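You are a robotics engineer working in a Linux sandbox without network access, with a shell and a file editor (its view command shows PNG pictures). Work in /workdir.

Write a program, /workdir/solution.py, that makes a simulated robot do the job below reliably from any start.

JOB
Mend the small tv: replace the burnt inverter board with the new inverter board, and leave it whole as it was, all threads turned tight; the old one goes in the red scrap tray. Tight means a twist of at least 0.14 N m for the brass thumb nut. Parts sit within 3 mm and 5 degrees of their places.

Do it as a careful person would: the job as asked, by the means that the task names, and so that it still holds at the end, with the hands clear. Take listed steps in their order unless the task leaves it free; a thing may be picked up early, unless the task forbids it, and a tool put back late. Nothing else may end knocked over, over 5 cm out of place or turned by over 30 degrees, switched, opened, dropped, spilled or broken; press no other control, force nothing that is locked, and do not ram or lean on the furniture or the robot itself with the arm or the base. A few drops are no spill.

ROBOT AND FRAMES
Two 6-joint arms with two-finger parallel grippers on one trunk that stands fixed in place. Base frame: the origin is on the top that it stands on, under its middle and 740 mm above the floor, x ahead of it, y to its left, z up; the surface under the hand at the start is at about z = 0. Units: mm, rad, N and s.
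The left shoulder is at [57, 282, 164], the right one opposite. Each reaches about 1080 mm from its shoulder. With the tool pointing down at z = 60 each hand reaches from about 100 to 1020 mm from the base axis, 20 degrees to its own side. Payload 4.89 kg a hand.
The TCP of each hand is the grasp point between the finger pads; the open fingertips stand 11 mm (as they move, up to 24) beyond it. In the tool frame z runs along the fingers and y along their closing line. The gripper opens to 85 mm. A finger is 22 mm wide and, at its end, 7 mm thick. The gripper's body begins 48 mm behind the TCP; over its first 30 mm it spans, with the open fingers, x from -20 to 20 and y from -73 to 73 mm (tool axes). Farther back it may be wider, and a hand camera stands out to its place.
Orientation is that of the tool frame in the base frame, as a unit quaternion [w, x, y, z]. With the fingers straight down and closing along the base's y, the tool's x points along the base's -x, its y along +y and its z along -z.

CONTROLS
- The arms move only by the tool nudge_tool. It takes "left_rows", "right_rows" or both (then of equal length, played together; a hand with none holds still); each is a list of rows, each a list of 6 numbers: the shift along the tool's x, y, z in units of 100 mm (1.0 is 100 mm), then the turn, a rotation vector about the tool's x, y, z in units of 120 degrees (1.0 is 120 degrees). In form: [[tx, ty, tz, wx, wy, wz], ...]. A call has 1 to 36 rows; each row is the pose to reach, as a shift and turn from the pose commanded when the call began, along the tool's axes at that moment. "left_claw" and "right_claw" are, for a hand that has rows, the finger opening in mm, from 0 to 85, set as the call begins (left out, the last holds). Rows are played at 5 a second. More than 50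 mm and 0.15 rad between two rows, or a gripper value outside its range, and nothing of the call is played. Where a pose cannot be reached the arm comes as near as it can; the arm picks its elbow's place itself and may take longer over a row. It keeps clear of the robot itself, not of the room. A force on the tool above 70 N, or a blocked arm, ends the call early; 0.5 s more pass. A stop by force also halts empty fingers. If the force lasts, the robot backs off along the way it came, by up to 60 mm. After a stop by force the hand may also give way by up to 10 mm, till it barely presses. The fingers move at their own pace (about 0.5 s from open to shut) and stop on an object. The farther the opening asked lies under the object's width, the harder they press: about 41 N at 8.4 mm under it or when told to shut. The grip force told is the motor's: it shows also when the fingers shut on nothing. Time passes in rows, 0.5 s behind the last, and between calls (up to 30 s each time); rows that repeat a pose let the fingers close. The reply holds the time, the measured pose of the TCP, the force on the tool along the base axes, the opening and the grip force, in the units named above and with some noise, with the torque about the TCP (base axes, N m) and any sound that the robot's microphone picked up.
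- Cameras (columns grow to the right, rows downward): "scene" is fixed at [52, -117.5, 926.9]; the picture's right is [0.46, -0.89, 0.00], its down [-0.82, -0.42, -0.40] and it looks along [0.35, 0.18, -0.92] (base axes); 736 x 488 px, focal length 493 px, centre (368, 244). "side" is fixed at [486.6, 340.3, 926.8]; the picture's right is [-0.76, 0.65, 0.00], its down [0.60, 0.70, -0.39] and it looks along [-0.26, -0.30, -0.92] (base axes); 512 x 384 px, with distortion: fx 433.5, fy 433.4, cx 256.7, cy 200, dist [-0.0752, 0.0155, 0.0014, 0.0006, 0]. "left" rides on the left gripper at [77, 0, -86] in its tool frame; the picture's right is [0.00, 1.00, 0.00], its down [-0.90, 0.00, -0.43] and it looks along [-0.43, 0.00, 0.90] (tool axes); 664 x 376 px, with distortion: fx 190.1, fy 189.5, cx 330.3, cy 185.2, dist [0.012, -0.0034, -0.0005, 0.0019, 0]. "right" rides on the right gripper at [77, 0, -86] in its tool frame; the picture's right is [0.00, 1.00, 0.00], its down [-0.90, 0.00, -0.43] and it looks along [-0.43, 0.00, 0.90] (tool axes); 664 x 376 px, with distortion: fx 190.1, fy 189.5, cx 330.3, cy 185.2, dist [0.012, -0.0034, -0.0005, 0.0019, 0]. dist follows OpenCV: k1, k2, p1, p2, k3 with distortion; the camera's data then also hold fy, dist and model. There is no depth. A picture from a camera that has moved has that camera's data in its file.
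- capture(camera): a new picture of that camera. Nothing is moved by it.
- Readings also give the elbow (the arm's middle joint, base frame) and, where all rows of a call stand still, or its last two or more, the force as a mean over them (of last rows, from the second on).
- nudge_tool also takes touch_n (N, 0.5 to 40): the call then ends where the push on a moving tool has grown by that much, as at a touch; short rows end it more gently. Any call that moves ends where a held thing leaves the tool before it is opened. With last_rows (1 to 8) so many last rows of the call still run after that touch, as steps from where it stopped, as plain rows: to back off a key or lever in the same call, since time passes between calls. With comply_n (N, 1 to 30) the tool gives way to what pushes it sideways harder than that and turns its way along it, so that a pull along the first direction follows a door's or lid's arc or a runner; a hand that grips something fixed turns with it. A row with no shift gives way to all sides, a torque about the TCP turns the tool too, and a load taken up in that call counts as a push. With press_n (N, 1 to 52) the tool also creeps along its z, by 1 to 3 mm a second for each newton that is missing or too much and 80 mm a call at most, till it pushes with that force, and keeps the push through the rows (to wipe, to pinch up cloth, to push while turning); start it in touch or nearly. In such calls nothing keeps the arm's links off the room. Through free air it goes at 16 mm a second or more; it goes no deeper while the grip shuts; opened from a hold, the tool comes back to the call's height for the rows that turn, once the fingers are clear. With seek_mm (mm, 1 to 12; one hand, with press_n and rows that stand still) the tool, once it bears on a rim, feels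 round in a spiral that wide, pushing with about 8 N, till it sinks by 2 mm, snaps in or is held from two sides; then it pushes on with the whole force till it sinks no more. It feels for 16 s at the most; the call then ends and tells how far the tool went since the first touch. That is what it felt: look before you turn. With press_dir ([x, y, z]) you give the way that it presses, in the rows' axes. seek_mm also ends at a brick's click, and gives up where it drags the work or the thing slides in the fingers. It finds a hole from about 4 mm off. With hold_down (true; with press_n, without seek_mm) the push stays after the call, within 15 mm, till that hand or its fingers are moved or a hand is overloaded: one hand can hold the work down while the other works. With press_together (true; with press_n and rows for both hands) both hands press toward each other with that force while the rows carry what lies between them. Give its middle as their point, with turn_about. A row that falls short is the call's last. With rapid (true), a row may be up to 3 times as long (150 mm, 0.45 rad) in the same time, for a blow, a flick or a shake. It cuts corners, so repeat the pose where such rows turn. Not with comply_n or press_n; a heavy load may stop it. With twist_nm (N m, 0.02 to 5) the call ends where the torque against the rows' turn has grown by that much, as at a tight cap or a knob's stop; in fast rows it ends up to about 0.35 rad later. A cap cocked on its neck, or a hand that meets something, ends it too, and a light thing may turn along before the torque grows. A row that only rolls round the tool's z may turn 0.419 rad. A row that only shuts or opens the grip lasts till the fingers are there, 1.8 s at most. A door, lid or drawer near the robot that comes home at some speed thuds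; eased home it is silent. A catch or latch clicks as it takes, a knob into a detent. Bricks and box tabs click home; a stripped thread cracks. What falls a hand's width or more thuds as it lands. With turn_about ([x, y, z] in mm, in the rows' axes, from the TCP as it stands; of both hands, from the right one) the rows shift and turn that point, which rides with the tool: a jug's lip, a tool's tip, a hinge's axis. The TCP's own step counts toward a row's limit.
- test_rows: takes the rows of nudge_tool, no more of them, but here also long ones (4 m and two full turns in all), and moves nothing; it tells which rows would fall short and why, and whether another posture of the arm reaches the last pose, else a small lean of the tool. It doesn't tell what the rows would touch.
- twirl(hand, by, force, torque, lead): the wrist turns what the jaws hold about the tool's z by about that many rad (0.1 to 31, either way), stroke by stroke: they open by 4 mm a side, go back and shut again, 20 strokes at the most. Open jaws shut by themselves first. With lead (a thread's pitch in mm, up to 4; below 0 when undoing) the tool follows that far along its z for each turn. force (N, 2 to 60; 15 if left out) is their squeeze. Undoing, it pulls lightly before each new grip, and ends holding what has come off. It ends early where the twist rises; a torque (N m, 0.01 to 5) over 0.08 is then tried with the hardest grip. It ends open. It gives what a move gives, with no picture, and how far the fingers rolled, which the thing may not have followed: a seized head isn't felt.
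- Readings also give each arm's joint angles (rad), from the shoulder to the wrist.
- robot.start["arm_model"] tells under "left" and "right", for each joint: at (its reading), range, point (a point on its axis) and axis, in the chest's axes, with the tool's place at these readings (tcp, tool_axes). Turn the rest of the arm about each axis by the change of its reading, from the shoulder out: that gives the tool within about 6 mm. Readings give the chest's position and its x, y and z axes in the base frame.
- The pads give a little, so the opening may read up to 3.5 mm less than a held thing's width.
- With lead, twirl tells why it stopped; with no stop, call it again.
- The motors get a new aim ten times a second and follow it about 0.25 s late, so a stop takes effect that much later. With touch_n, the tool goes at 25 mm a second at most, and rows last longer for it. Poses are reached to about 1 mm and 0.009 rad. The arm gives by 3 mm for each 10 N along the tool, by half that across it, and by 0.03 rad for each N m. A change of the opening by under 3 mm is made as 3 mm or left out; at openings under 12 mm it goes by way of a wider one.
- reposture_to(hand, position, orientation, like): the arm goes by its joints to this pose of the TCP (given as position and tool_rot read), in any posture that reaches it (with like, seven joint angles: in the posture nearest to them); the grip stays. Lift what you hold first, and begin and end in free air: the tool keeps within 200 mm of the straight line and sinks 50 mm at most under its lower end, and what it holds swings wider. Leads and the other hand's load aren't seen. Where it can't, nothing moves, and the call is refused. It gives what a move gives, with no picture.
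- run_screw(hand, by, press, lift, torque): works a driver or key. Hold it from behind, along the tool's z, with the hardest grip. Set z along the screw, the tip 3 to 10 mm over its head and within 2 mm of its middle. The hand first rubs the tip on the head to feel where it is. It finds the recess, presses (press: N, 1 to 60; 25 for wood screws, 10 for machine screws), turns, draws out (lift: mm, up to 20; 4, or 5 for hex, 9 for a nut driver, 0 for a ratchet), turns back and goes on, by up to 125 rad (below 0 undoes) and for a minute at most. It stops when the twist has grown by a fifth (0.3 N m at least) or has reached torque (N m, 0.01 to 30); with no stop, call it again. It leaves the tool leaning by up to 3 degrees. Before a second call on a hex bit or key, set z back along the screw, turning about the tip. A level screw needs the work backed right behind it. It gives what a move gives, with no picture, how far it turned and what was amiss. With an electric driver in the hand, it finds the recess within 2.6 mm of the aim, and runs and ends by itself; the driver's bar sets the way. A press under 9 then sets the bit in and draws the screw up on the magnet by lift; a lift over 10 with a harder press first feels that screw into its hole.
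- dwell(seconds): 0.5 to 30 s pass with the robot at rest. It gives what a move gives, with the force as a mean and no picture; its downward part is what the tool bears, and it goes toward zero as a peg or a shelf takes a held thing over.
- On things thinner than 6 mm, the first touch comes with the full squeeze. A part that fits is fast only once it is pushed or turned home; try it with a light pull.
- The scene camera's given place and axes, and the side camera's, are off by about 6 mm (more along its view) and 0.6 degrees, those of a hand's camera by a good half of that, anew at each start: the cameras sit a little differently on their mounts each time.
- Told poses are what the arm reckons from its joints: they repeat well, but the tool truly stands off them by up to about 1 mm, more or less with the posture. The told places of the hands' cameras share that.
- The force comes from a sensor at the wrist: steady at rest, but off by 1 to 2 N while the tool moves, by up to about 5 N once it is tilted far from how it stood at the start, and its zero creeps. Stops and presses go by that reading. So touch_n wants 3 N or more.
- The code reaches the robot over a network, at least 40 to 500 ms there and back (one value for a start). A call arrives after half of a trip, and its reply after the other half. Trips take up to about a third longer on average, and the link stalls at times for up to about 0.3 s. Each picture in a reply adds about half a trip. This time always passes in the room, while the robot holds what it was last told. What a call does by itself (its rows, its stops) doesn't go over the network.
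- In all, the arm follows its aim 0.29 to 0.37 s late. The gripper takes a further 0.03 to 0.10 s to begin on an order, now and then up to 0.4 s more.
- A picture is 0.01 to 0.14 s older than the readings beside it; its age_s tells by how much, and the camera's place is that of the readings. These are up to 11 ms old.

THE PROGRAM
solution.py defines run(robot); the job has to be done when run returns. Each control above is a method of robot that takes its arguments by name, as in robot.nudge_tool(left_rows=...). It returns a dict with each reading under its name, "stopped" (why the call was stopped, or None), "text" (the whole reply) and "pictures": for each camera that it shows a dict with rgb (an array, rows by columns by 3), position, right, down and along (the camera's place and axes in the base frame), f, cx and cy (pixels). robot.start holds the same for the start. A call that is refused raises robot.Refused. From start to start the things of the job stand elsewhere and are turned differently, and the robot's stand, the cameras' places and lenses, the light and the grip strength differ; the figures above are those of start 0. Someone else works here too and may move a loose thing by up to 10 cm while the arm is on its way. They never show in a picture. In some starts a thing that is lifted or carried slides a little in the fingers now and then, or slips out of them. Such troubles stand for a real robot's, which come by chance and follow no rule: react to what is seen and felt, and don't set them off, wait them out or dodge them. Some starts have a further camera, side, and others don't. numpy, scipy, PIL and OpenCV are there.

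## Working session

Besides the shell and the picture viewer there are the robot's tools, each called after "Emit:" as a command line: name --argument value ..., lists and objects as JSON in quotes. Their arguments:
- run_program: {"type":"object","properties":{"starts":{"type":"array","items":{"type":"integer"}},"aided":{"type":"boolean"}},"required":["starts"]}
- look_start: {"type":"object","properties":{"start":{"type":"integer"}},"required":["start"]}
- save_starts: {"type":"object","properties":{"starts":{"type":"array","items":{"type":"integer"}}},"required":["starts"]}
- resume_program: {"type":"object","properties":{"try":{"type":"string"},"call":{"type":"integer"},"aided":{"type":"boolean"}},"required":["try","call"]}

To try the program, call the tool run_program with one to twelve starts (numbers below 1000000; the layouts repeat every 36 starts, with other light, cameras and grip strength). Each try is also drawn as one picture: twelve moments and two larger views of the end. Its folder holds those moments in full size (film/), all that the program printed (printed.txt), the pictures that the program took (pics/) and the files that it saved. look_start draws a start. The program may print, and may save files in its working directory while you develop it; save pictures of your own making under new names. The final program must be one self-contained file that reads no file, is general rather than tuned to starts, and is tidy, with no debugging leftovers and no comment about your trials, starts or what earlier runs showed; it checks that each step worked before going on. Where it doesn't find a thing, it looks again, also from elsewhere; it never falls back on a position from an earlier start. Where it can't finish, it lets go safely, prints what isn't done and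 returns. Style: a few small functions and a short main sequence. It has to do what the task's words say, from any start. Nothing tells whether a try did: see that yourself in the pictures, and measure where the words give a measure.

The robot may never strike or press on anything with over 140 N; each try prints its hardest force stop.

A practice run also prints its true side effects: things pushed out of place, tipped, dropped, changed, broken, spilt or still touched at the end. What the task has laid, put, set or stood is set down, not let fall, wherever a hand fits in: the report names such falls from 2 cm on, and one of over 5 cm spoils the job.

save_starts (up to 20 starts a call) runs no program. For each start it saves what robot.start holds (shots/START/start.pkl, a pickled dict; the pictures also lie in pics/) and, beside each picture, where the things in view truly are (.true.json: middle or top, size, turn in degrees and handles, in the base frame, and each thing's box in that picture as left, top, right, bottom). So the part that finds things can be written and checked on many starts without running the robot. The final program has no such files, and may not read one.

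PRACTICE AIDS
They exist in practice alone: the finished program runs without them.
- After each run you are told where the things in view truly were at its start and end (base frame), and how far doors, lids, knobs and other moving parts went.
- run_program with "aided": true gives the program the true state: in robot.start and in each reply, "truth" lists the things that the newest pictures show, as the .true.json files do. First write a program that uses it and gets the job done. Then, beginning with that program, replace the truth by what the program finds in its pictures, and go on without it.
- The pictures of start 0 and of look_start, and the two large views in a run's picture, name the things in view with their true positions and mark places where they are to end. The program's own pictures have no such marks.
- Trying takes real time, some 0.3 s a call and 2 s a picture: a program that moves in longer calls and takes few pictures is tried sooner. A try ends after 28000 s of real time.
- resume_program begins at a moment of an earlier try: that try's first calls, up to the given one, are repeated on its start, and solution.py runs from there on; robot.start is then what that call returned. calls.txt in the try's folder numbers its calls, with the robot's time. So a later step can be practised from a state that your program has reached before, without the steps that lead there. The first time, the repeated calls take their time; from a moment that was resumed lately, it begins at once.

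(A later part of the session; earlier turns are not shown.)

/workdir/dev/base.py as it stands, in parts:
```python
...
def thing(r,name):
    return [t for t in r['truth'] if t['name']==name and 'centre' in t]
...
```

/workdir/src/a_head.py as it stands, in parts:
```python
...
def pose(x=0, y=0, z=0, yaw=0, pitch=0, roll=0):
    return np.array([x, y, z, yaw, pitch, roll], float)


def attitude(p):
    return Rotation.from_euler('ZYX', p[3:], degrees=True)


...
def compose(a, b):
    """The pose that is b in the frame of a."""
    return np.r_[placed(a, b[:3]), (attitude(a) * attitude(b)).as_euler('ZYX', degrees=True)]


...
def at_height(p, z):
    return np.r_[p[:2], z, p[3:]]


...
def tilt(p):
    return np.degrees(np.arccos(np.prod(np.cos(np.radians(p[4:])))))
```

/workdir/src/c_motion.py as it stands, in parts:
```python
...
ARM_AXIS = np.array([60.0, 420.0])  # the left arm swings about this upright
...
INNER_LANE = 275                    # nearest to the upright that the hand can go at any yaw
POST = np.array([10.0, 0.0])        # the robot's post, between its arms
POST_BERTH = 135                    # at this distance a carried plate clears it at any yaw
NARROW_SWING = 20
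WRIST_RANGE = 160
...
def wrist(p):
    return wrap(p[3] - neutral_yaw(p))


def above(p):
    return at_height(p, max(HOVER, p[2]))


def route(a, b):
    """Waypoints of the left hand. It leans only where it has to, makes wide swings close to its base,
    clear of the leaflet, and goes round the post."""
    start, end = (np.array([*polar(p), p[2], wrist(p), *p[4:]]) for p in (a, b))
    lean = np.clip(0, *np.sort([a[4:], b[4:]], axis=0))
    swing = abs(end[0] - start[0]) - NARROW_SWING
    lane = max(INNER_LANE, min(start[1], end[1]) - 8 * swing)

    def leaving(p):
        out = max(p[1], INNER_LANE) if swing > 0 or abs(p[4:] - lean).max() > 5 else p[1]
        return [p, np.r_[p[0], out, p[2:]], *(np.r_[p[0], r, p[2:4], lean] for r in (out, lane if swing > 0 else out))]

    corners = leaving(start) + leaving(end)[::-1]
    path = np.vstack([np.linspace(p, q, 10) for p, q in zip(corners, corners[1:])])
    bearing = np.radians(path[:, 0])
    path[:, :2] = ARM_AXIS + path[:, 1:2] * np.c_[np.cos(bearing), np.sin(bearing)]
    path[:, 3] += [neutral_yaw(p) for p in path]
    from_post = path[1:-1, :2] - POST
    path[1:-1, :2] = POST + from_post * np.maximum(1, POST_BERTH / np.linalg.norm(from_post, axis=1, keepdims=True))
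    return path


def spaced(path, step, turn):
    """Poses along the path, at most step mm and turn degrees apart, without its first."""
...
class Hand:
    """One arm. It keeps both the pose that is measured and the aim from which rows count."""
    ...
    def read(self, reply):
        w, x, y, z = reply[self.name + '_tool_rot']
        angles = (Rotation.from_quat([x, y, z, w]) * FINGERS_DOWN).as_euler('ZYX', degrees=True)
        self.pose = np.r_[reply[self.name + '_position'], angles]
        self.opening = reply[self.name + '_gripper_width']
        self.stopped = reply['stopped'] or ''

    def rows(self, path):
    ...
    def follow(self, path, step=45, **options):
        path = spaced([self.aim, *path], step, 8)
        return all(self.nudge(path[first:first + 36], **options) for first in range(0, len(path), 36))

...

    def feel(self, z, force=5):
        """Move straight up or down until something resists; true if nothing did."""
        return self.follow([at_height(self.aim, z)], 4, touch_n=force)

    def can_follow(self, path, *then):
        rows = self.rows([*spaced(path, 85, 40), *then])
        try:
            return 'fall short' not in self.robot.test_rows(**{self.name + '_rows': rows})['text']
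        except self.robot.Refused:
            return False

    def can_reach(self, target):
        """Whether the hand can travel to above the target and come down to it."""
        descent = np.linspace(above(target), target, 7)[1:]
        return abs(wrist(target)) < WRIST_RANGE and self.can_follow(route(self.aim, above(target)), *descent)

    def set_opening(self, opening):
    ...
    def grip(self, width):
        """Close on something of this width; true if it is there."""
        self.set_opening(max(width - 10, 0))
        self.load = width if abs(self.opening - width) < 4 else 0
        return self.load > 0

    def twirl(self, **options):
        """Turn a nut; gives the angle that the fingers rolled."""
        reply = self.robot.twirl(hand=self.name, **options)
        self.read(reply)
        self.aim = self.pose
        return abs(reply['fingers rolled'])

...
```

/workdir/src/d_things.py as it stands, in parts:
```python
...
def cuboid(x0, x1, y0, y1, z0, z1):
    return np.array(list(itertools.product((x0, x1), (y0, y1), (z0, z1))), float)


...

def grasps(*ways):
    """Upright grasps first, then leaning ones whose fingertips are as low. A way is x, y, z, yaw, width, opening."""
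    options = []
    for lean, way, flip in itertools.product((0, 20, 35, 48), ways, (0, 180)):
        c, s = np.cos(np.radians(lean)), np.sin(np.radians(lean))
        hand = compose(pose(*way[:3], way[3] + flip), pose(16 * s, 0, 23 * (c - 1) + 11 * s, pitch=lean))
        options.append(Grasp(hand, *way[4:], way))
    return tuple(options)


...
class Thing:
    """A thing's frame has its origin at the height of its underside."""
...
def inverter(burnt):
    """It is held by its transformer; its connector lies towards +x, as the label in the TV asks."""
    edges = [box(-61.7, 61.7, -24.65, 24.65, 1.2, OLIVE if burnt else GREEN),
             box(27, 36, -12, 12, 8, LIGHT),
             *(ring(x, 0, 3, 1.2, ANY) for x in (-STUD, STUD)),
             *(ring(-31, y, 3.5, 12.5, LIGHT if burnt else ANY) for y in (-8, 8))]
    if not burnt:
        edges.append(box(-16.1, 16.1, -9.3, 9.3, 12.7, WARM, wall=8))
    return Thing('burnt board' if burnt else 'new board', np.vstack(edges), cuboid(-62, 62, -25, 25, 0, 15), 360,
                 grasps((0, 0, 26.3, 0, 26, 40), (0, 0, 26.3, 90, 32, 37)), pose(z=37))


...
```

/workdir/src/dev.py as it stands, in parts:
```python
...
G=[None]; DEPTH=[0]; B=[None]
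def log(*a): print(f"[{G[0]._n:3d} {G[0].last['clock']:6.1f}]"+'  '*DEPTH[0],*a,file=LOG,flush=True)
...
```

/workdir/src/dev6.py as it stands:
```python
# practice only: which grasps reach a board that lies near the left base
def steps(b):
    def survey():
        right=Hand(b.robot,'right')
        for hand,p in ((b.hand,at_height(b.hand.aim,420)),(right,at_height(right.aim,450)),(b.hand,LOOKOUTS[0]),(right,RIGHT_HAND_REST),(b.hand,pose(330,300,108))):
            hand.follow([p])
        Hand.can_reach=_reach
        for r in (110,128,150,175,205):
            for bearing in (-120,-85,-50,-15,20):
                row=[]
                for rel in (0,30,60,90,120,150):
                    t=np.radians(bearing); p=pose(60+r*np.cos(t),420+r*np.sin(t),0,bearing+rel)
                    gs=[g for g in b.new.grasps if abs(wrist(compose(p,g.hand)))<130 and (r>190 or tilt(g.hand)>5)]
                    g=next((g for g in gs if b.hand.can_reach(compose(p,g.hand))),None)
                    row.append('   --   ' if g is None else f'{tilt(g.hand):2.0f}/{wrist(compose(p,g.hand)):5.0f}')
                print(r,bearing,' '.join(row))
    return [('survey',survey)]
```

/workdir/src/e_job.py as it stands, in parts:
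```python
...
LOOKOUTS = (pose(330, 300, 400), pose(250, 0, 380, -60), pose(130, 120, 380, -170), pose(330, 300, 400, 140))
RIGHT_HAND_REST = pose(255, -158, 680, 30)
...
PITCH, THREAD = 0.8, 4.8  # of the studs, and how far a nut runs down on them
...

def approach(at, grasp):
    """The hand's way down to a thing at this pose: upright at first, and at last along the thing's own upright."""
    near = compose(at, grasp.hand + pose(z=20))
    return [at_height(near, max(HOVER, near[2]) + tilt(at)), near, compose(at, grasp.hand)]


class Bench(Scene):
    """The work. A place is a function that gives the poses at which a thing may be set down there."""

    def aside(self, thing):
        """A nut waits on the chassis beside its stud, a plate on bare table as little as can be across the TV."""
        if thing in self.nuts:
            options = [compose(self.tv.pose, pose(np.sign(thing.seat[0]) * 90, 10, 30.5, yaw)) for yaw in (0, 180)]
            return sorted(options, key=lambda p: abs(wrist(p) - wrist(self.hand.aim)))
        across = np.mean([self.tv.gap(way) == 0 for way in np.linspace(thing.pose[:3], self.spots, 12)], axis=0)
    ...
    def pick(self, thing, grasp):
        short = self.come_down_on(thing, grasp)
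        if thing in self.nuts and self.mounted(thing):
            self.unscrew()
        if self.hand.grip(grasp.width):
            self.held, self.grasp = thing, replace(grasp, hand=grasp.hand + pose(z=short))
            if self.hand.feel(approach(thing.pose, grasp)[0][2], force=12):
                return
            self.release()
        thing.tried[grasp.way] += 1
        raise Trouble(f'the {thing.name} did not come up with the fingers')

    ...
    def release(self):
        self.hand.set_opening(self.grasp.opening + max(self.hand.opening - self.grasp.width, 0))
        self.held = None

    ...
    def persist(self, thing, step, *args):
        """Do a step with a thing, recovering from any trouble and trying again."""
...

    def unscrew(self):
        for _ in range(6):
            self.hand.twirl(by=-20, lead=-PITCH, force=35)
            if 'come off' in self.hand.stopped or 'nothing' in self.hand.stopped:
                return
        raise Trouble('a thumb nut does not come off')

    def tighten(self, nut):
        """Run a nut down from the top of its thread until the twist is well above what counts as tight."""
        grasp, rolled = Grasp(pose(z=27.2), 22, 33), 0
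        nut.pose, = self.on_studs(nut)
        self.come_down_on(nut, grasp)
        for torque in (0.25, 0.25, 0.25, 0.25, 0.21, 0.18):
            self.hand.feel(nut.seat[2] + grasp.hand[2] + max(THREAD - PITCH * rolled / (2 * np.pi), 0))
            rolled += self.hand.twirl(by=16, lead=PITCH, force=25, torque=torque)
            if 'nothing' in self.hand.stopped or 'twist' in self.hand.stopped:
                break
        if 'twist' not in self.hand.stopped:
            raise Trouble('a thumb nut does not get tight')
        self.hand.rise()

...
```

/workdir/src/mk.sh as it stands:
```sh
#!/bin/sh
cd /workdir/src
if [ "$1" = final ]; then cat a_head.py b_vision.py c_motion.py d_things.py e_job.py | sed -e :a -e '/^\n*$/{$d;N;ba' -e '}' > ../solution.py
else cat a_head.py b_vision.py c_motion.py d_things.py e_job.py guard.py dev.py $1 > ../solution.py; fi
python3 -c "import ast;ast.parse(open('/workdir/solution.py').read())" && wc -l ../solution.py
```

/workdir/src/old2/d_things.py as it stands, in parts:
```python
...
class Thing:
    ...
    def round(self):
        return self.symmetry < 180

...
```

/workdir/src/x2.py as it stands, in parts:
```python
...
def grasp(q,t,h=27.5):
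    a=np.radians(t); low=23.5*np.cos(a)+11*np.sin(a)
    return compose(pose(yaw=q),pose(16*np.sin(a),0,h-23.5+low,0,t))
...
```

```bash
cd /workdir/src; grep -n -A22 "bring new board" ../runs/027_start188/log.txt | grep -v "X no reach" | sed 's/  */ /g' | cut -c1-200 | head -22; sed -n 150,156p ../runs/027_start200/calls.txt; grep -n "X no reach" ../runs/027_start200/log.txt | tail -12 | sed 's/  */ /g' | cut -c1-230
cat > dev7.py <<'EOF'
def run(robot):
    h=Hand(robot,'left'); print(h.pose,h.opening)
    for i in range(10):
        r=robot.nudge_tool(left_rows=h.rows(spaced([h.aim,h.aim+pose(z=8)],4,8)),touch_n=12)
        h.read(r); h.aim=h.aim+pose(z=8); print(h.pose,h.opening,r['left_force'],r['left_moment'],h.stopped[:60])
        if h.stopped: break
    for c in ('left','scene','side'):
        try: robot.capture(camera=c)
        except Exception as e: print(e)
EOF
./mk.sh dev7.py
```

```text
101:[128 674.7] bring new board[111.8 87.5 0. -0.3 0. 0. ] on_studs 
102-[130 674.7] choose_grasp -> G[ 0. 0. 26.3 0. 0. 0. ] on_studs
103-[130 674.7] pick new board[111.8 87.5 0. -0.3 0. 0. ] G[ 0. 0. 26.3 0. 0. 0. ] 
104-[132 691.8] look -> hand [111.7 87.1 107.9 -0. 0.2 -0.1] open 40.0
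105-[132 691.8] seen_as_before -> new board [110.9 87. 0. -0.3 0. 0. ] agree [0.94] true [110, 87, 7] 0 tilt 0
106-[134 699.2] come_down_on -> 0.0 at [110.9 86.9 26.4 -0.5 -0.3 -0.1]
107-[135 700.6] grip -> 26 16.0
108-[135 700.6] !! pick Trouble the new board did not come up with the fingers
109-[135 700.6] recover new board[110.9 87. 0. -0.3 0. 0. ] 
110-[138 704.2] look -> hand [110.7 87.1 108.4 -0.5 0.2 0.1] open 24.1
111-[138 704.2] seen_as_before -> TV [ 157.1 -138. 0. -95.1 0. 0. ] agree [0.67] true [205, -141, 32] -96 tilt 0
112-[138 704.2] find new board[110.9 87. 0. -0.3 0. 0. ] 
113-[141 709.2] look -> hand [126.5 91.3 170.1 -55.9 -0.1 0.1] open 84.8
114-[144 719.4] look -> hand [124.8 137.5 108.1 -51.2 0.4 -0. ] open 84.8
115-[147 724.5] look -> hand [125.6 137.5 107.8 69.3 0. 0.2] open 84.8
116-[150 732.6] look -> hand [ 125.1 137.3 108.2 -171.3 0. -0.1] open 84.8
117-[150 732.6] examined -> new board [113.9 184.2 -0.6 30.4 -0. -0. ] agree [0.89, 0.91, 0.88] true [113, 185, 7] 30 tilt 0
118:[150 732.6] bring new board[113.9 184.2 -0.6 30.4 -0. -0. ] on_studs 
120-[157 732.6] choose_grasp -> G[ -5.5 0. 28.7 180. 20. 0. ] aside
121-[157 732.6] pick new board[113.9 184.2 -0.6 30.4 -0. -0. ] G[ -5.5 0. 28.7 180. 20. 0. ] 
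122-[159 747.2] look -> hand [ 109.3 180.8 107.9 -149.7 20.1 -0.1] open 40.3
123-[159 747.2] seen_as_before -> new board [114. 184.2 -0.6 30.5 -0. -0. ] agree [0.87] true [113, 185, 7] 30 tilt 0
150 605.1 s nudge_tool
151 610.4 s nudge_tool
152 611.5 s nudge_tool
153 614.3 s nudge_tool
154 615.5 s nudge_tool
155 616.5 s nudge_tool
156 617.8 s nudge_tool
133:[172 648.6] X no reach [183.1 441.7 27. 51.9 20. -1. ] wrist 12 left hand would fall short: row 7, 8, 9, 10, 11, 12, 13 (row 7: the arm would meet the robot's body; short by 52.0 mm and 0.0 rad; no clear posture re
134:[172 648.6] X no reach [ 176.4 433.1 27. -127.4 20. 1. ] wrist -164 left hand would fall short: row 7, 8, 9, 10, 11, 12, 13 (row 7: the arm would meet the robot's body; short by 52.0 mm and 0.0 rad; no clear posture re
135:[173 648.6] X no reach [185.3 444.7 26.8 51.5 35. -1.2] wrist 10 left hand would fall short: row 8, 9, 10, 11, 12, 13, 14 (row 8: the arm would meet the robot's body; short by 18.0 mm and 0.0 rad; no clear posture r
136:[173 648.6] X no reach [ 174.1 430.2 26.8 -127.1 35. 1.2] wrist -162 left hand would fall short: row 8, 9, 10, 11, 12, 13, 14 (row 8: the arm would meet the robot's body; short by 18.0 mm and 0.0 rad; no clear posture r
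137:[174 648.6] X no reach [187. 446.8 25.2 51.1 48. -1.4] wrist 9 left hand would fall short: row 9, 10, 12, 13, 14, 15 (row 9: the arm would meet the robot's body; short by 14.0 mm and 0.0 rad; another posture of th
138:[174 648.6] X no reach [ 172.4 428. 25.2 -126.7 48. 1.4] wrist -161 left hand would fall short: row 9, 10, 12, 13, 14, 15 (row 9: the arm would meet the robot's body; short by 14.0 mm and 0.0 rad; another posture of th
139:[177 648.6] X no reach [175.4 440.8 26.9 142.2 21. -0. ] wrist 102 left hand would fall short: row 9, 10, 11, 12, 13, 14, 15, 16 (row 9: the arm would meet the robot's body; short by 68.0 mm and 0.035 rad; no clear po
140:[178 648.6] X no reach [184. 434.1 27.1 -37.8 19. 0. ] wrist -74 left hand would fall short: row 4, 5, 6, 7, 8, 9, 10 (row 4: the arm would meet the robot's body; short by 33.0 mm and 0.0 rad; no clear posture reach
141:[179 648.6] X no reach [172.5 443. 26.6 142.2 36. -0. ] wrist 101 left hand would fall short: row 9, 10, 11, 12, 13, 14, 15, 16, 17 (row 9: the arm would meet the robot's body; short by 0.0 mm and 0.105 rad; no clear
142:[180 648.6] X no reach [187. 431.8 27. -37.8 34. 0. ] wrist -73 left hand would fall short: row 8, 9, 10, 11 (row 8: the arm would meet the robot's body; short by 15.0 mm and 0.0 rad; no clear posture reaches the l
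143:[181 648.6] X no reach [170.3 444.7 25. 142.2 49. -0.1] wrist 100 left hand would fall short: row 10, 11, 12, 13, 14, 15, 16, 17, 18 (row 10: the arm would meet the robot's body; short by 0.0 mm and 0.524 rad; no cle
144:[182 648.6] X no reach [189.1 430.1 25.4 -37.8 47. 0.1] wrist -72 left hand would fall short: row 8, 9, 10, 11 (row 8: the arm would meet the robot's body; short by 13.0 mm and 0.0 rad; another posture of the arm rea
1253 ../solution.py
```

Emit:
resume_program --try "027_start200" --call 152 --aided true

```text
start 200: the program ran to its end; ended at 625 s after 13 calls; force stops 0; side effects: iv board is still touched; picture: runs/028_start200/film.png
truly, at the start (base frame, mm): small television middle [294.0, 19.0, 32.0], turned -29.0 degrees; new inverter board middle [187.0, 432.0, 7.0], turned 52.0 degrees; insulating frame middle [270.0, -25.0, 46.0], turned -29.0 degrees; steel cover middle [270.0, -25.0, 59.0], turned -29.0 degrees; brass thumb nut middle [224.0, 0.0, 61.0], turned -29.0 degrees; brass thumb nut middle [315.0, -50.0, 61.0], turned -29.0 degrees; burnt inverter board middle [270.0, -25.0, 44.0], turned -29.0 degrees; red scrap tray top [416.0, 415.0, 4.0], turned -97.0 degrees; leaflet middle [623.0, 101.0, 133.0], turned -87.0 degrees; red scrap tray middle [416.0, 415.0, 13.0], turned -97.0 degrees
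truly, at the end (base frame, mm): small television middle [293.0, 19.0, 32.0], turned -29.0 degrees; new inverter board middle [189.0, 431.0, 84.0], turned 56.0 degrees; insulating frame middle [254.0, -262.0, 8.0], turned 26.0 degrees; steel cover middle [222.0, -145.0, 6.0], turned -62.0 degrees; brass thumb nut middle [195.0, 28.0, 37.0], turned -29.0 degrees; brass thumb nut middle [353.0, -61.0, 37.0], turned -31.0 degrees; burnt inverter board middle [416.0, 415.0, 11.0], turned -97.0 degrees; red scrap tray top [416.0, 415.0, 4.0], turned -97.0 degrees; red scrap tray middle [416.0, 415.0, 13.0], turned -97.0 degrees
[197.1 424.2  28.3 -37.5  48.2  -0.2] 31.9
[197.5 424.1  35.9 -37.5  48.2  -0.2] 31.9 [0.7, 2.4, -2.2] [-0.1, 0.19, 0.27] 
[197.2 424.2  43.9 -37.5  48.2  -0.2] 31.9 [0.1, 2.4, -2.5] [-0.09, 0.15, 0.23] 
[197.  424.4  52.1 -37.6  48.3  -0.2] 31.9 [0.5, 2.1, -2.6] [-0.06, 0.21, 0.23] 
[197.3 424.3  60.1 -37.5  48.2  -0.2] 31.9 [0.5, 2.1, -2.2] [-0.08, 0.16, 0.23] 
[196.  424.6  65.8 -37.   47.8   0.6] 31.9 [-2.8, 1.4, -12.4] [0.03, -0.21, 0.22] 
[196.1 424.9  74.  -37.2  48.    0.4] 32.5 [-1.1, 1.6, -10.6] [0.09, -0.06, 0.18] 
[197.8 423.9  84.3 -37.5  48.1  -0.1] 32.5 [2.7, 2.5, -2.6] [-0.15, 0.12, 0.35] 
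[197.6 424.2  91.7 -37.3  48.    0. ] 32.5 [1.2, 2.3, -2.8] [-0.19, 0.14, 0.35] 
[197.6 424.7 100.  -37.3  47.9  -0.1] 32.5 [1.2, 1.5, -3.2] [-0.17, 0.06, 0.34] 
[197.4 424.1 108.  -37.5  48.1  -0.1] 32.5 [0.2, 2.1, -2.7] [-0.16, 0.07, 0.27]
```

```bash
cd /workdir/src; python3 - <<'EOF'
p='c_motion.py'; s=open(p).read()
def rep(a,b):
    global s
    assert s.count(a)==1,(s.count(a),a)
    s=s.replace(a,b)
rep("""POST = np.array([10.0, 0.0])        # the robot's post, between its arms
POST_BERTH = 135                    # at this distance a carried plate clears it at any yaw
""","""POST = np.array([10.0, 0.0])        # the robot's post, between its arms
POST_BERTH, BASE_BERTH = 135, 175   # at these distances a carried plate clears the post and the arm's base
""")
rep('''def route(a, b):''','''def kept_off(upright, berth, poses):
    """The poses, pushed out to this distance from an upright if they are nearer."""
    away = poses[..., :2] - upright
    away *= np.maximum(1, berth / np.linalg.norm(away, axis=-1, keepdims=True))
    return np.concatenate([upright + away, poses[..., 2:]], axis=-1)


def way_down(target, slant=np.zeros(6), spare=0):
    """The hand's way down to a target: clear of the arm's base, which overhangs, and at last at this slant."""
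    near = target + pose(*attitude(slant).apply((0, 0, 26)))
    out = kept_off(ARM_AXIS, BASE_BERTH, near)
    return [above(out) + pose(z=spare), out, near, target]


def route(a, b):''')
rep('''    from_post = path[1:-1, :2] - POST
    path[1:-1, :2] = POST + from_post * np.maximum(1, POST_BERTH / np.linalg.norm(from_post, axis=1, keepdims=True))
''','''    path[1:-1] = kept_off(POST, POST_BERTH, path[1:-1])
''')
rep('''        descent = np.linspace(above(target), target, 7)[1:]
        return abs(wrist(target)) < WRIST_RANGE and self.can_follow(route(self.aim, above(target)), *descent)
''','''        top, out, near, _ = way_down(target)
        descent = [*np.linspace(top, out, 4)[1:], *np.linspace(near, target, 3)]
        return abs(wrist(target)) < WRIST_RANGE and self.can_follow(route(self.aim, top), *descent)
''')
open(p,'w').write(s)
p='e_job.py'; s=open(p).read()
a=s.index("def approach(at, grasp):"); b=s.index("class Bench(")
s=s[:a]+'''def approach(at, grasp):
    """The hand's way down to a thing at this pose."""
    return way_down(compose(at, grasp.hand), slant=at, spare=tilt(at))


'''+s[b:]
rep('''            self.unscrew()
        if self.hand.grip(grasp.width):
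            self.held, self.grasp = thing, replace(grasp, hand=grasp.hand + pose(z=short))
            if self.hand.feel(approach(thing.pose, grasp)[0][2], force=12):
                return
            self.release()
''','''            self.unscrew(thing)
        if self.hand.grip(grasp.width):
            self.held, self.grasp = thing, replace(grasp, hand=grasp.hand + pose(z=short))
            way = way_down(self.hand.aim, spare=tilt(thing.pose))
            if self.hand.follow(way[::-1], 4, touch_n=12):
                return
            self.hand.feel(way[-1][2])
            self.release()
''')
rep('''    def unscrew(self):
        for _ in range(6):
            self.hand.twirl(by=-20, lead=-PITCH, force=35)
''','''    def twirl(self, nut, z, **options):
        """Centre the open fingers on a nut at this height and turn it; gives the angle that they rolled."""
        self.hand.follow([pose(*nut.pose[:2], z, self.hand.aim[3])], 4, touch_n=5)
        return self.hand.twirl(**options)

    def unscrew(self, nut):
        for _ in range(6):
            self.twirl(nut, self.hand.aim[2], by=-20, lead=-PITCH, force=35)
''')
rep('''            self.hand.feel(nut.seat[2] + grasp.hand[2] + max(THREAD - PITCH * rolled / (2 * np.pi), 0))
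            rolled += self.hand.twirl(by=16, lead=PITCH, force=25, torque=torque)
''','''            z = nut.seat[2] + grasp.hand[2] + max(THREAD - PITCH * rolled / (2 * np.pi), 0)
            rolled += self.twirl(nut, z, by=16, lead=PITCH, force=25, torque=torque)
''')
rep("    def feel(self","    def feel(self") if False else None
open(p,'w').write(s)
p='c_motion.py'; s=open(p).read()
rep('''    def feel(self, z, force=5):
        """Move straight up or down until something resists; true if nothing did."""
        return self.follow([at_height(self.aim, z)], 4, touch_n=force)''','''    def feel(self, z):
        """Move straight down to this height, or until something resists."""
        self.follow([at_height(self.aim, z)], 4, touch_n=5)''')
open(p,'w').write(s)
EOF
grep -n "\.feel(" e_job.py; sed -i 's/for r in (110,128,150,175,205)/for r in (105,115,125)/; s/for bearing in (-120,-85,-50,-15,20)/for bearing in (-85,5)/; s/for rel in (0,30,60,90,120,150)/for rel in (0,15,30,45,60,75)/' dev6.py; ./mk.sh dev6.py
```

```text
260:            self.hand.feel(way[-1][2])
284:        self.hand.feel(z - 8)
416:        self.hand.feel(top - 5)
439:                self.hand.feel(0)
1281 ../solution.py
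```

Emit:
run_program --starts '[164]' --aided true

```text
start 164: the program ran to its end; ended at 67 s after 241 calls; force stops 0; side effects: none; picture: runs/029_start164/film.png
truly, at the start (base frame, mm): small television middle [294.0, 19.0, 32.0], turned -29.0 degrees; new inverter board middle [187.0, 432.0, 7.0], turned 52.0 degrees; insulating frame middle [270.0, -25.0, 46.0], turned -29.0 degrees; steel cover middle [270.0, -25.0, 59.0], turned -29.0 degrees; brass thumb nut middle [224.0, 0.0, 61.0], turned -29.0 degrees; brass thumb nut middle [315.0, -50.0, 61.0], turned -29.0 degrees; burnt inverter board middle [270.0, -25.0, 44.0], turned -29.0 degrees; red scrap tray top [416.0, 415.0, 4.0], turned -97.0 degrees; leaflet middle [623.0, 101.0, 133.0], turned -87.0 degrees; red scrap tray middle [416.0, 415.0, 13.0], turned -97.0 degrees
truly, at the end (base frame, mm): small television middle [294.0, 19.0, 32.0], turned -29.0 degrees; new inverter board middle [187.0, 432.0, 7.0], turned 52.0 degrees; insulating frame middle [270.0, -25.0, 46.0], turned -29.0 degrees; steel cover middle [270.0, -25.0, 59.0], turned -29.0 degrees; brass thumb nut middle [224.0, 0.0, 61.0], turned -29.0 degrees; brass thumb nut middle [315.0, -50.0, 61.0], turned -29.0 degrees; red scrap tray top [416.0, 415.0, 4.0], turned -97.0 degrees; red scrap tray middle [416.0, 415.0, 13.0], turned -97.0 degrees; leaflet middle [623.0, 101.0, 133.0], turned -87.0 degrees
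105 -85 35/  -30    --       --       --       --       --   
105 5 35/  -30 48/  -17    --       --       --    35/  -44
115 -85 35/  -30 35/  -16    --       --       --    35/  -44
115 5 35/  -30 35/  -16    --       --    35/  -58 35/  -44
125 -85 35/  -30 35/  -16 48/   -3    --       --    35/  -44
125 5 35/  -30 35/  -16 48/   -3    --    35/  -58 35/  -44
The TV is mended.
clock 66.8 real 88
```

```bash
cd /workdir/src; python3 - <<'EOF'
p='d_things.py'; s=open(p).read()
def rep(a,b):
    global s
    assert s.count(a)==1,(s.count(a),a)
    s=s.replace(a,b)
rep("def grasps(*ways):","def grasps(*ways, leans=(0, 20, 35, 48)):")
rep("itertools.product((0, 20, 35, 48), ways, (0, 180))","itertools.product(leans, ways, (0, 180))")
rep("grasps((0, 0, 26.3, 0, 26, 40), (0, 0, 26.3, 90, 32, 37)), pose(z=37))","grasps((0, 0, 26.3, 0, 26, 40), (0, 0, 26.3, 90, 32, 37), leans=(0, 20, 35, 48, 62)), pose(z=37))")
open(p,'w').write(s)
s=open('dev6.py').read()
rep("for rel in (0,15,30,45,60,75)","for rel in (30,38,45,52,60)")
rep("row.append('   --   ' if g is None","if g is None: log(r,bearing,rel,G[0].reply['text'][:300])\n                    row.append('   --   ' if g is None")
open('dev6.py','w').write(s)
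EOF
./mk.sh dev6.py
```

```text
1282 ../solution.py
```

Emit:
run_program --starts '[164]' --aided true

```text
start 164: the program ran to its end; ended at 87 s after 331 calls; force stops 0; side effects: none; picture: runs/030_start164/film.png
truly, at the start (base frame, mm): small television middle [294.0, 19.0, 32.0], turned -29.0 degrees; new inverter board middle [187.0, 432.0, 7.0], turned 52.0 degrees; insulating frame middle [270.0, -25.0, 46.0], turned -29.0 degrees; steel cover middle [270.0, -25.0, 59.0], turned -29.0 degrees; brass thumb nut middle [224.0, 0.0, 61.0], turned -29.0 degrees; brass thumb nut middle [315.0, -50.0, 61.0], turned -29.0 degrees; burnt inverter board middle [270.0, -25.0, 44.0], turned -29.0 degrees; red scrap tray top [416.0, 415.0, 4.0], turned -97.0 degrees; leaflet middle [623.0, 101.0, 133.0], turned -87.0 degrees; red scrap tray middle [416.0, 415.0, 13.0], turned -97.0 degrees
truly, at the end (base frame, mm): small television middle [294.0, 19.0, 32.0], turned -29.0 degrees; new inverter board middle [187.0, 432.0, 7.0], turned 52.0 degrees; insulating frame middle [270.0, -25.0, 46.0], turned -29.0 degrees; steel cover middle [270.0, -25.0, 59.0], turned -29.0 degrees; brass thumb nut middle [224.0, 0.0, 61.0], turned -29.0 degrees; brass thumb nut middle [315.0, -50.0, 61.0], turned -29.0 degrees; red scrap tray top [416.0, 415.0, 4.0], turned -97.0 degrees; red scrap tray middle [416.0, 415.0, 13.0], turned -97.0 degrees; leaflet middle [623.0, 101.0, 133.0], turned -87.0 degrees
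105 -85    --       --       --       --       --   
105 5    --       --       --       --    62/  -57
115 -85    --       --       --       --       --   
115 5 62/   -3    --       --    62/  -64 35/  -58
125 -85 48/   -3    --       --       --       --   
125 5 48/   -3 48/    5 62/  -71 35/  -66 35/  -58
The TV is mended.
clock 87.2 real 110
```

```bash
cd /workdir/src; cat > dev6.py <<'EOF'
# practice only: which grasps reach a board that lies near the left base
def steps(b):
    def survey():
        right=Hand(b.robot,'right')
        for hand,p in ((b.hand,at_height(b.hand.aim,420)),(right,at_height(right.aim,450)),(b.hand,LOOKOUTS[0]),(right,RIGHT_HAND_REST),(b.hand,pose(330,300,108))):
            hand.follow([p])
        Hand.can_reach=_reach
        for r,bearing,rel in ((125,-85,45),(125,-85,60),(115,5,45),(125,-50,45)):
            t=np.radians(bearing); p=pose(60+r*np.cos(t),420+r*np.sin(t),0,bearing+rel)
            for g in b.new.grasps:
                h=compose(p,g.hand)
                if abs(wrist(h))<100 and tilt(g.hand)>30:
                    ok=b.hand.can_reach(h); n=len(spaced(route(b.hand.aim,way_down(h)[0]),85,40))
                    print(r,bearing,rel,f'{tilt(g.hand):2.0f}/{wrist(h):3.0f} n={n}',ok,G[0].reply['text'][27:150].replace('\n',' ').replace("the arm would meet the robot's body",'body'))
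    return [('survey',survey)]
EOF
./mk.sh dev6.py
```

```text
1279 ../solution.py
```

Emit:
run_program --starts '[164]' --aided true

```text
start 164: the program ran to its end; ended at 19 s after 31 calls; force stops 0; side effects: none; picture: runs/031_start164/film.png
truly, at the start (base frame, mm): small television middle [294.0, 19.0, 32.0], turned -29.0 degrees; new inverter board middle [187.0, 432.0, 7.0], turned 52.0 degrees; insulating frame middle [270.0, -25.0, 46.0], turned -29.0 degrees; steel cover middle [270.0, -25.0, 59.0], turned -29.0 degrees; brass thumb nut middle [224.0, 0.0, 61.0], turned -29.0 degrees; brass thumb nut middle [315.0, -50.0, 61.0], turned -29.0 degrees; burnt inverter board middle [270.0, -25.0, 44.0], turned -29.0 degrees; red scrap tray top [416.0, 415.0, 4.0], turned -97.0 degrees; leaflet middle [623.0, 101.0, 133.0], turned -87.0 degrees; red scrap tray middle [416.0, 415.0, 13.0], turned -97.0 degrees
truly, at the end (base frame, mm): small television middle [294.0, 19.0, 32.0], turned -29.0 degrees; new inverter board middle [187.0, 432.0, 7.0], turned 52.0 degrees; insulating frame middle [270.0, -25.0, 46.0], turned -29.0 degrees; steel cover middle [270.0, -25.0, 59.0], turned -29.0 degrees; brass thumb nut middle [224.0, 0.0, 61.0], turned -29.0 degrees; brass thumb nut middle [315.0, -50.0, 61.0], turned -29.0 degrees; red scrap tray top [416.0, 415.0, 4.0], turned -97.0 degrees; red scrap tray middle [416.0, 415.0, 13.0], turned -97.0 degrees; leaflet middle [623.0, 101.0, 133.0], turned -87.0 degrees
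and 0.367 rad; no clear post
125 -85 45 62/ 11 n=7 False  row 11, 12, 13 (row 11: body; short by 6.0 mm and 0.0 rad; another posture of the arm reach
125 -85 45 62/-71 n=9 False  row 7, 8, 9, 10, 11, 12, 13, 14, 15 (row 7: body; short by 0.0 mm and 0.244 rad; no clear p
125 -85 60 35/ 26 n=6 False  row 9, 10, 11, 12 (row 9: body; short by 18.0 mm and 0.0 rad; no clear posture reaches the 
125 -85 60 35/-58 n=7 False  row 12, 13 (row 12: body; short by 7.0 mm and 0.0 rad; another posture of the arm reaches t
125 -85 60 48/ 26 n=7 False  row 11, 12, 13 (row 11: body; short by 19.0 mm and 0.0 rad; no clear posture reaches the la
125 -85 60 48/-57 n=8 False  row 7, 8, 9, 10, 11, 12, 13, 14 (row 7: body; short by 16.0 mm and 0.244 rad; another postu
125 -85 60 62/ 25 n=7 False  row 11, 12, 13 (row 11: body; short by 15.0 mm and 0.0 rad; no clear posture reaches the la
125 -85 60 62/-57 n=9 False  row 7, 8, 9, 10, 11, 12, 13, 14, 15 (row 7: body; short by 0.0 mm and 0.209 rad; another po
115 5 45 35/ 12 n=5 False  row 9, 10, 11 (row 9: body; short by 41.0 mm and 0.0 rad; no clear posture reaches the last
115 5 45 35/-72 n=5 False  row 9, 10, 11 (row 9: body; short by 13.0 mm and 0.0 rad; no clear posture reaches the last
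115 5 45 48/ 11 n=5 False  row 9, 10, 11 (row 9: body; short by 16.0 mm and 0.0 rad; no clear posture reaches the last
115 5 45 48/-71 n=5 False  row 9, 10, 11 (row 9: body; short by 10.0 mm and 0.0 rad; no clear posture reaches the last
115 5 45 62/ 10 n=6 False  row 10, 11, 12 (row 10: body; short by 13.0 mm and 0.0 rad; no clear posture reaches the la
115 5 45 62/100 n=9 False  row 7, 8, 9, 10, 11, 12, 13, 14, 15 (row 7: body; short by 0.0 mm and 0.209 rad; no clear p
115 5 45 62/-70 n=6 False  row 10, 11, 12 (row 10: body; short by 6.0 mm and 0.0 rad; another posture of the arm reach
125 -50 45 35/ 12 n=4 False  row 8, 9, 10 (row 8: body; short by 31.0 mm and 0.0 rad; no clear posture reaches the last 
125 -50 45 35/-72 n=6 False  row 10, 11, 12 (row 10: body; short by 9.0 mm and 0.0 rad; no clear posture reaches the las
125 -50 45 48/ 11 n=5 False  row 10, 11 (row 10: body; short by 6.0 mm and 0.0 rad; another posture of the arm reaches t
125 -50 45 48/-71 n=7 False  row 11, 12, 13 (row 11: body; short by 6.0 mm and 0.0 rad; another posture of the arm reach
125 -50 45 62/ 11 n=5 True 
125 -50 45 62/-71 n=8 False  row 12, 13, 14 (row 12: body; short by 4.0 mm and 0.0 rad; another posture of the arm reach
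The TV is mended.
clock 18.4 real 14
```

```bash
cd /workdir/src; python3 - <<'EOF'
p='d_things.py'; s=open(p).read()
def rep(a,b):
    global s
    assert s.count(a)==1,(s.count(a),a)
    s=s.replace(a,b)
rep("def grasps(*ways, leans=(0, 20, 35, 48)):","def grasps(*ways):")
rep("itertools.product(leans, ways, (0, 180))","itertools.product((0, 20, 35, 48), ways, (0, 180))")
rep('''    """It is held by its transformer; its connector lies towards +x, as the label in the TV asks."""''',
    '''    """Its connector lies towards +x, as the label in the TV asks. It is held by its transformer or,
    if that is out of reach, by the parts at one end."""''')
rep("""    return Thing('burnt board' if burnt else 'new board', np.vstack(edges), cuboid(-62, 62, -25, 25, 0, 15), 360,
                 grasps((0, 0, 26.3, 0, 26, 40), (0, 0, 26.3, 90, 32, 37), leans=(0, 20, 35, 48, 62)), pose(z=37))""",
"""    middle = grasps((0, 0, 26.3, 0, 26, 40), (0, 0, 26.3, 90, 32, 37))
    ends = grasps((32, 0, 26.3, 0, 24, 38), (-31, 0, 26.3, 0, 23, 38))
    return Thing('burnt board' if burnt else 'new board', np.vstack(edges), cuboid(-62, 62, -25, 25, 0, 15), 360,
                 middle + ends, pose(z=37))""")
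open(p,'w').write(s)
EOF
cat > dev8.py <<'EOF'
# practice only: move the new board aside by an end grasp, and then by any
def steps(b):
    def test():
        Hand.can_reach=_reach
        all_=b.new.grasps
        if round(b.tv.pose[3])!=-29 or G[0].start['clock']<0 or FORCE: b.new.grasps=all_[16:]
        b.persist(b.new,b.bring,b.aside)
    return [('prepare',b.prepare),('test',test)]
FORCE=True
EOF
./mk.sh dev8.py
```

```text
1276 ../solution.py
```

Emit:
run_program --starts '[200,201,208,185]' --aided true

```text
start 200: the program ran to its end; ended at 140 s after 59 calls; force stops 0; side effects: none; picture: runs/032_start200/film.png
truly, at the start (base frame, mm): small television middle [294.0, 19.0, 32.0], turned -29.0 degrees; new inverter board middle [187.0, 432.0, 7.0], turned 52.0 degrees; insulating frame middle [270.0, -25.0, 46.0], turned -29.0 degrees; steel cover middle [270.0, -25.0, 59.0], turned -29.0 degrees; brass thumb nut middle [224.0, 0.0, 61.0], turned -29.0 degrees; brass thumb nut middle [315.0, -50.0, 61.0], turned -29.0 degrees; burnt inverter board middle [270.0, -25.0, 44.0], turned -29.0 degrees; red scrap tray top [416.0, 415.0, 4.0], turned -97.0 degrees; leaflet middle [623.0, 101.0, 133.0], turned -87.0 degrees; red scrap tray middle [416.0, 415.0, 13.0], turned -97.0 degrees
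truly, at the end (base frame, mm): small television middle [294.0, 19.0, 32.0], turned -29.0 degrees; new inverter board middle [319.0, 548.0, 7.0], turned 53.0 degrees; insulating frame middle [270.0, -25.0, 46.0], turned -29.0 degrees; steel cover middle [270.0, -25.0, 59.0], turned -29.0 degrees; brass thumb nut middle [224.0, 0.0, 61.0], turned -29.0 degrees; brass thumb nut middle [315.0, -50.0, 61.0], turned -29.0 degrees; red scrap tray top [416.0, 415.0, 4.0], turned -97.0 degrees; red scrap tray middle [416.0, 415.0, 13.0], turned -97.0 degrees
The TV is mended.
clock 140.5 real 108

start 201: the program ran to its end; ended at 144 s after 61 calls; force stops 0; side effects: none; picture: runs/032_start201/film.png
truly, at the start (base frame, mm): small television middle [263.0, -116.0, 32.0], turned -44.0 degrees; new inverter board middle [144.0, 291.0, 7.0], turned 6.0 degrees; insulating frame middle [229.0, -152.0, 46.0], turned -44.0 degrees; steel cover middle [229.0, -152.0, 59.0], turned -44.0 degrees; brass thumb nut middle [191.0, -116.0, 61.0], turned -44.0 degrees; brass thumb nut middle [266.0, -188.0, 61.0], turned -44.0 degrees; burnt inverter board middle [229.0, -152.0, 44.0], turned -44.0 degrees; red scrap tray top [424.0, 225.0, 4.0], turned -89.0 degrees; leaflet middle [604.0, 16.0, 133.0], turned -90.0 degrees; red scrap tray middle [424.0, 225.0, 13.0], turned -89.0 degrees
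truly, at the end (base frame, mm): small television middle [263.0, -116.0, 32.0], turned -44.0 degrees; new inverter board middle [216.0, 176.0, 7.0], turned -31.0 degrees; insulating frame middle [229.0, -152.0, 46.0], turned -44.0 degrees; steel cover middle [229.0, -152.0, 59.0], turned -44.0 degrees; brass thumb nut middle [191.0, -116.0, 61.0], turned -44.0 degrees; brass thumb nut middle [266.0, -188.0, 61.0], turned -44.0 degrees; burnt inverter board middle [229.0, -152.0, 44.0], turned -44.0 degrees; red scrap tray top [424.0, 225.0, 4.0], turned -89.0 degrees; red scrap tray middle [424.0, 225.0, 13.0], turned -89.0 degrees; leaflet middle [604.0, 16.0, 133.0], turned -90.0 degrees
The TV is mended.
clock 143.6 real 115

start 208: the program ran to its end; ended at 134 s after 56 calls; force stops 0; side effects: none; picture: runs/032_start208/film.png
truly, at the start (base frame, mm): small television middle [290.0, -168.0, 32.0], turned -130.0 degrees; new inverter board middle [161.0, 253.0, 7.0], turned 131.0 degrees; insulating frame middle [251.0, -136.0, 46.0], turned -130.0 degrees; steel cover middle [251.0, -136.0, 59.0], turned -130.0 degrees; brass thumb nut middle [284.0, -96.0, 61.0], turned -130.0 degrees; brass thumb nut middle [218.0, -176.0, 61.0], turned -130.0 degrees; burnt inverter board middle [251.0, -136.0, 44.0], turned -130.0 degrees; red scrap tray top [514.0, 210.0, 4.0], turned -106.0 degrees; leaflet middle [619.0, -136.0, 133.0], turned -89.0 degrees; red scrap tray middle [514.0, 210.0, 13.0], turned -106.0 degrees
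truly, at the end (base frame, mm): small television middle [290.0, -168.0, 32.0], turned -130.0 degrees; new inverter board middle [209.0, 171.0, 7.0], turned 57.0 degrees; insulating frame middle [251.0, -136.0, 46.0], turned -130.0 degrees; steel cover middle [251.0, -136.0, 59.0], turned -130.0 degrees; brass thumb nut middle [284.0, -96.0, 61.0], turned -130.0 degrees; brass thumb nut middle [218.0, -176.0, 61.0], turned -130.0 degrees; red scrap tray top [514.0, 210.0, 4.0], turned -106.0 degrees; red scrap tray middle [514.0, 210.0, 13.0], turned -106.0 degrees
The TV is mended.
clock 134.3 real 108

start 185: the program ran to its end; ended at 166 s after 60 calls; force stops 0; side effects: none; picture: runs/032_start185/film.png
truly, at the start (base frame, mm): small television middle [200.0, -96.0, 32.0], turned -80.0 degrees; new inverter board middle [-83.0, 266.0, 7.0], turned -21.0 degrees; insulating frame middle [150.0, -105.0, 46.0], turned -80.0 degrees; steel cover middle [150.0, -105.0, 59.0], turned -80.0 degrees; brass thumb nut middle [141.0, -53.0, 61.0], turned -80.0 degrees; brass thumb nut middle [160.0, -156.0, 61.0], turned -80.0 degrees; burnt inverter board middle [150.0, -105.0, 44.0], turned -80.0 degrees; red scrap tray top [227.0, 224.0, 4.0], turned -66.0 degrees; leaflet middle [468.0, 65.0, 133.0], turned -90.0 degrees; red scrap tray middle [227.0, 224.0, 13.0], turned -66.0 degrees
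truly, at the end (base frame, mm): small television middle [200.0, -96.0, 32.0], turned -80.0 degrees; new inverter board middle [-38.0, 148.0, 7.0], turned 6.0 degrees; insulating frame middle [150.0, -105.0, 46.0], turned -80.0 degrees; steel cover middle [150.0, -105.0, 59.0], turned -80.0 degrees; brass thumb nut middle [141.0, -53.0, 61.0], turned -80.0 degrees; brass thumb nut middle [160.0, -156.0, 61.0], turned -80.0 degrees; burnt inverter board middle [150.0, -105.0, 44.0], turned -80.0 degrees; red scrap tray top [227.0, 224.0, 4.0], turned -66.0 degrees; red scrap tray middle [227.0, 224.0, 13.0], turned -66.0 degrees
The TV is mended.
clock 165.9 real 118
```

```bash
cd /workdir/src; for s in 200 201 208 185; do echo == $s; grep -A30 "bring new" ../runs/032_start$s/log.txt | sed 's/  */ /g' | grep -vE "look ->" | cut -c1-170; done
```

```text
== 200
[ 35 69.7] bring new board[188.2 429.7 0. 52.6 0. 0. ] aside 
[ 43 69.7] choose_grasp -> G[41.2 0. 28.4 0. 35. 0. ] aside
[ 43 69.7] pick new board[188.2 429.7 0. 52.6 0. 0. ] G[41.2 0. 28.4 0. 35. 0. ] 
[ 45 109.0] seen_as_before -> new board [189.1 431.7 0. 52.5 0. 0. ] agree [0.81] true [187, 432, 7] 52 tilt 0
[ 47 116.1] come_down_on -> 0.1 at [214.4 464.8 28.4 52.6 35. -0.2]
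[ 48 117.2] grip -> 24 24.1
[ 49 122.7] put new board[189.1 431.7 0. 52.5 0. 0. ] aside 
[ 53 127.0] seen_in_hand -> new board [319.8 549. 79.2 52.6 0.1 0.2] moved [-0. -0. -0. -0. 0. 0.] agree 0.13 NONE true [321, 549, 73] 54 tilt 22
[ 53 127.0] hover -> [319.5 549.4 0. 52.5 0. 0. ]
[ 55 134.0] lower -> -0.1 at [345.4 582.4 28.5 52.2 34.9 -0.1] F [-0.3, -0.5, 2.5]
[ 58 137.2] seen_as_before -> new board [320.5 547.9 0. 53.5 0. 0. ] agree [0.85] true [319, 548, 7] 53 tilt 0
== 201
[ 35 79.2] bring new board[145.3 290.7 0. 6.2 0. 0. ] aside 
[ 45 79.2] choose_grasp -> G[41.2 0. 28.4 0. 35. 0. ] aside
[ 45 79.2] pick new board[145.3 290.7 0. 6.2 0. 0. ] G[41.2 0. 28.4 0. 35. 0. ] 
[ 47 113.8] seen_as_before -> new board [144.2 290.2 0. 6.2 0. 0. ] agree [0.95] true [144, 291, 7] 6 tilt 0
[ 49 120.2] come_down_on -> 0.1 at [185.2 294.9 28.5 6.1 34.9 0.2]
[ 50 121.3] grip -> 24 24.0
[ 51 126.3] put new board[144.2 290.2 0. 6.2 0. 0. ] aside 
[ 55 130.5] seen_in_hand -> new board [216.9 175. 76.5 -31.4 -3.3 -0.2] moved [ 0.8 -0.6 -2.9 -0.2 -3.7 0. ] agree 0.84 true [216, 176, 84] -31 tilt 4
[ 55 130.5] hover -> [215.8 175.4 0. -31.5 0. 0. ]
[ 57 137.0] lower -> -0.5 at [253.4 154.1 28. -31.2 39. 0.2] F [-0.9, 0.9, 2.8]
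[ 60 140.2] seen_as_before -> new board [216.7 175.5 0. -31.5 0. 0. ] agree [0.94] true [216, 176, 7] -31 tilt 0
== 208
[ 35 74.0] bring new board[163.6 252.8 0. 130.6 0. 0. ] aside 
[ 40 74.0] choose_grasp -> G[ 26.5 0. 28.7 180. 20. 0. ] aside
[ 40 74.0] pick new board[163.6 252.8 0. 130.6 0. 0. ] G[ 26.5 0. 28.7 180. 20. 0. ] 
[ 42 102.5] seen_as_before -> new board [161.5 252.8 0. 130.5 0. 0. ] agree [0.91] true [161, 253, 7] 131 tilt 0
[ 44 109.4] come_down_on -> 0.1 at [143.8 273. 28.9 -49.4 19.8 -0.1]
[ 45 110.6] grip -> 24 24.1
[ 46 115.8] put new board[161.5 252.8 0. 130.5 0. 0. ] aside 
[ 50 120.2] seen_in_hand -> new board [209.5 171.8 79.3 56.9 -0.1 0.1] moved [ 0. -0. -0. -0. 0. 0.] agree 0.17 NONE true [209, 171, 86] 57 tilt 0
[ 50 120.2] hover -> [209.4 171.4 0. 57. 0. 0. ]
[ 52 127.6] lower -> 0.2 at [ 224. 193.3 29. -123.1 20.1 -0.1] F [0.7, 0.0, 0.9]
[ 55 130.7] seen_as_before -> new board [210.3 170.9 0. 56.8 0. 0. ] agree [0.95] true [209, 171, 7] 57 tilt 0
== 185
[ 35 89.4] bring new board[-84. 266. 0. -21.4 0. 0. ] aside 
[ 44 89.4] choose_grasp -> G[-36.5 0. 28.7 180. 20. 0. ] aside
[ 44 89.4] pick new board[-84. 266. 0. -21.4 0. 0. ] G[-36.5 0. 28.7 180. 20. 0. ] 
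[ 46 129.4] seen_as_before -> new board [-84.4 265.6 0. -20.9 0. 0. ] agree [0.88] true [-83, 266, 7] -21 tilt 0
[ 48 137.2] come_down_on -> 0.0 at [-118.4 278.5 28.7 159.2 19.9 0.1]
[ 49 138.7] grip -> 23 24.0
[ 50 143.8] put new board[-84.4 265.6 0. -20.9 0. 0. ] aside 
[ 54 149.8] seen_in_hand -> new board [-39.4 147. 78.1 6.9 -0.3 0.1] moved [-0.3 -0.3 -1. 0.7 -0.1 0. ] agree 0.85 true [-38, 148, 86] 7 tilt 0
[ 54 149.8] hover -> [-39.2 147.5 0. 6. 0. 0. ]
[ 56 157.6] lower -> -0.5 at [ -75.3 144.1 29.1 -174.7 20.2 0.1] F [-1.1, -0.4, 1.5]
[ 59 161.4] seen_as_before -> new board [-38.5 147. 0. 5.7 0. 0. ] agree [0.91] true [-38, 148, 7] 6 tilt 0
```

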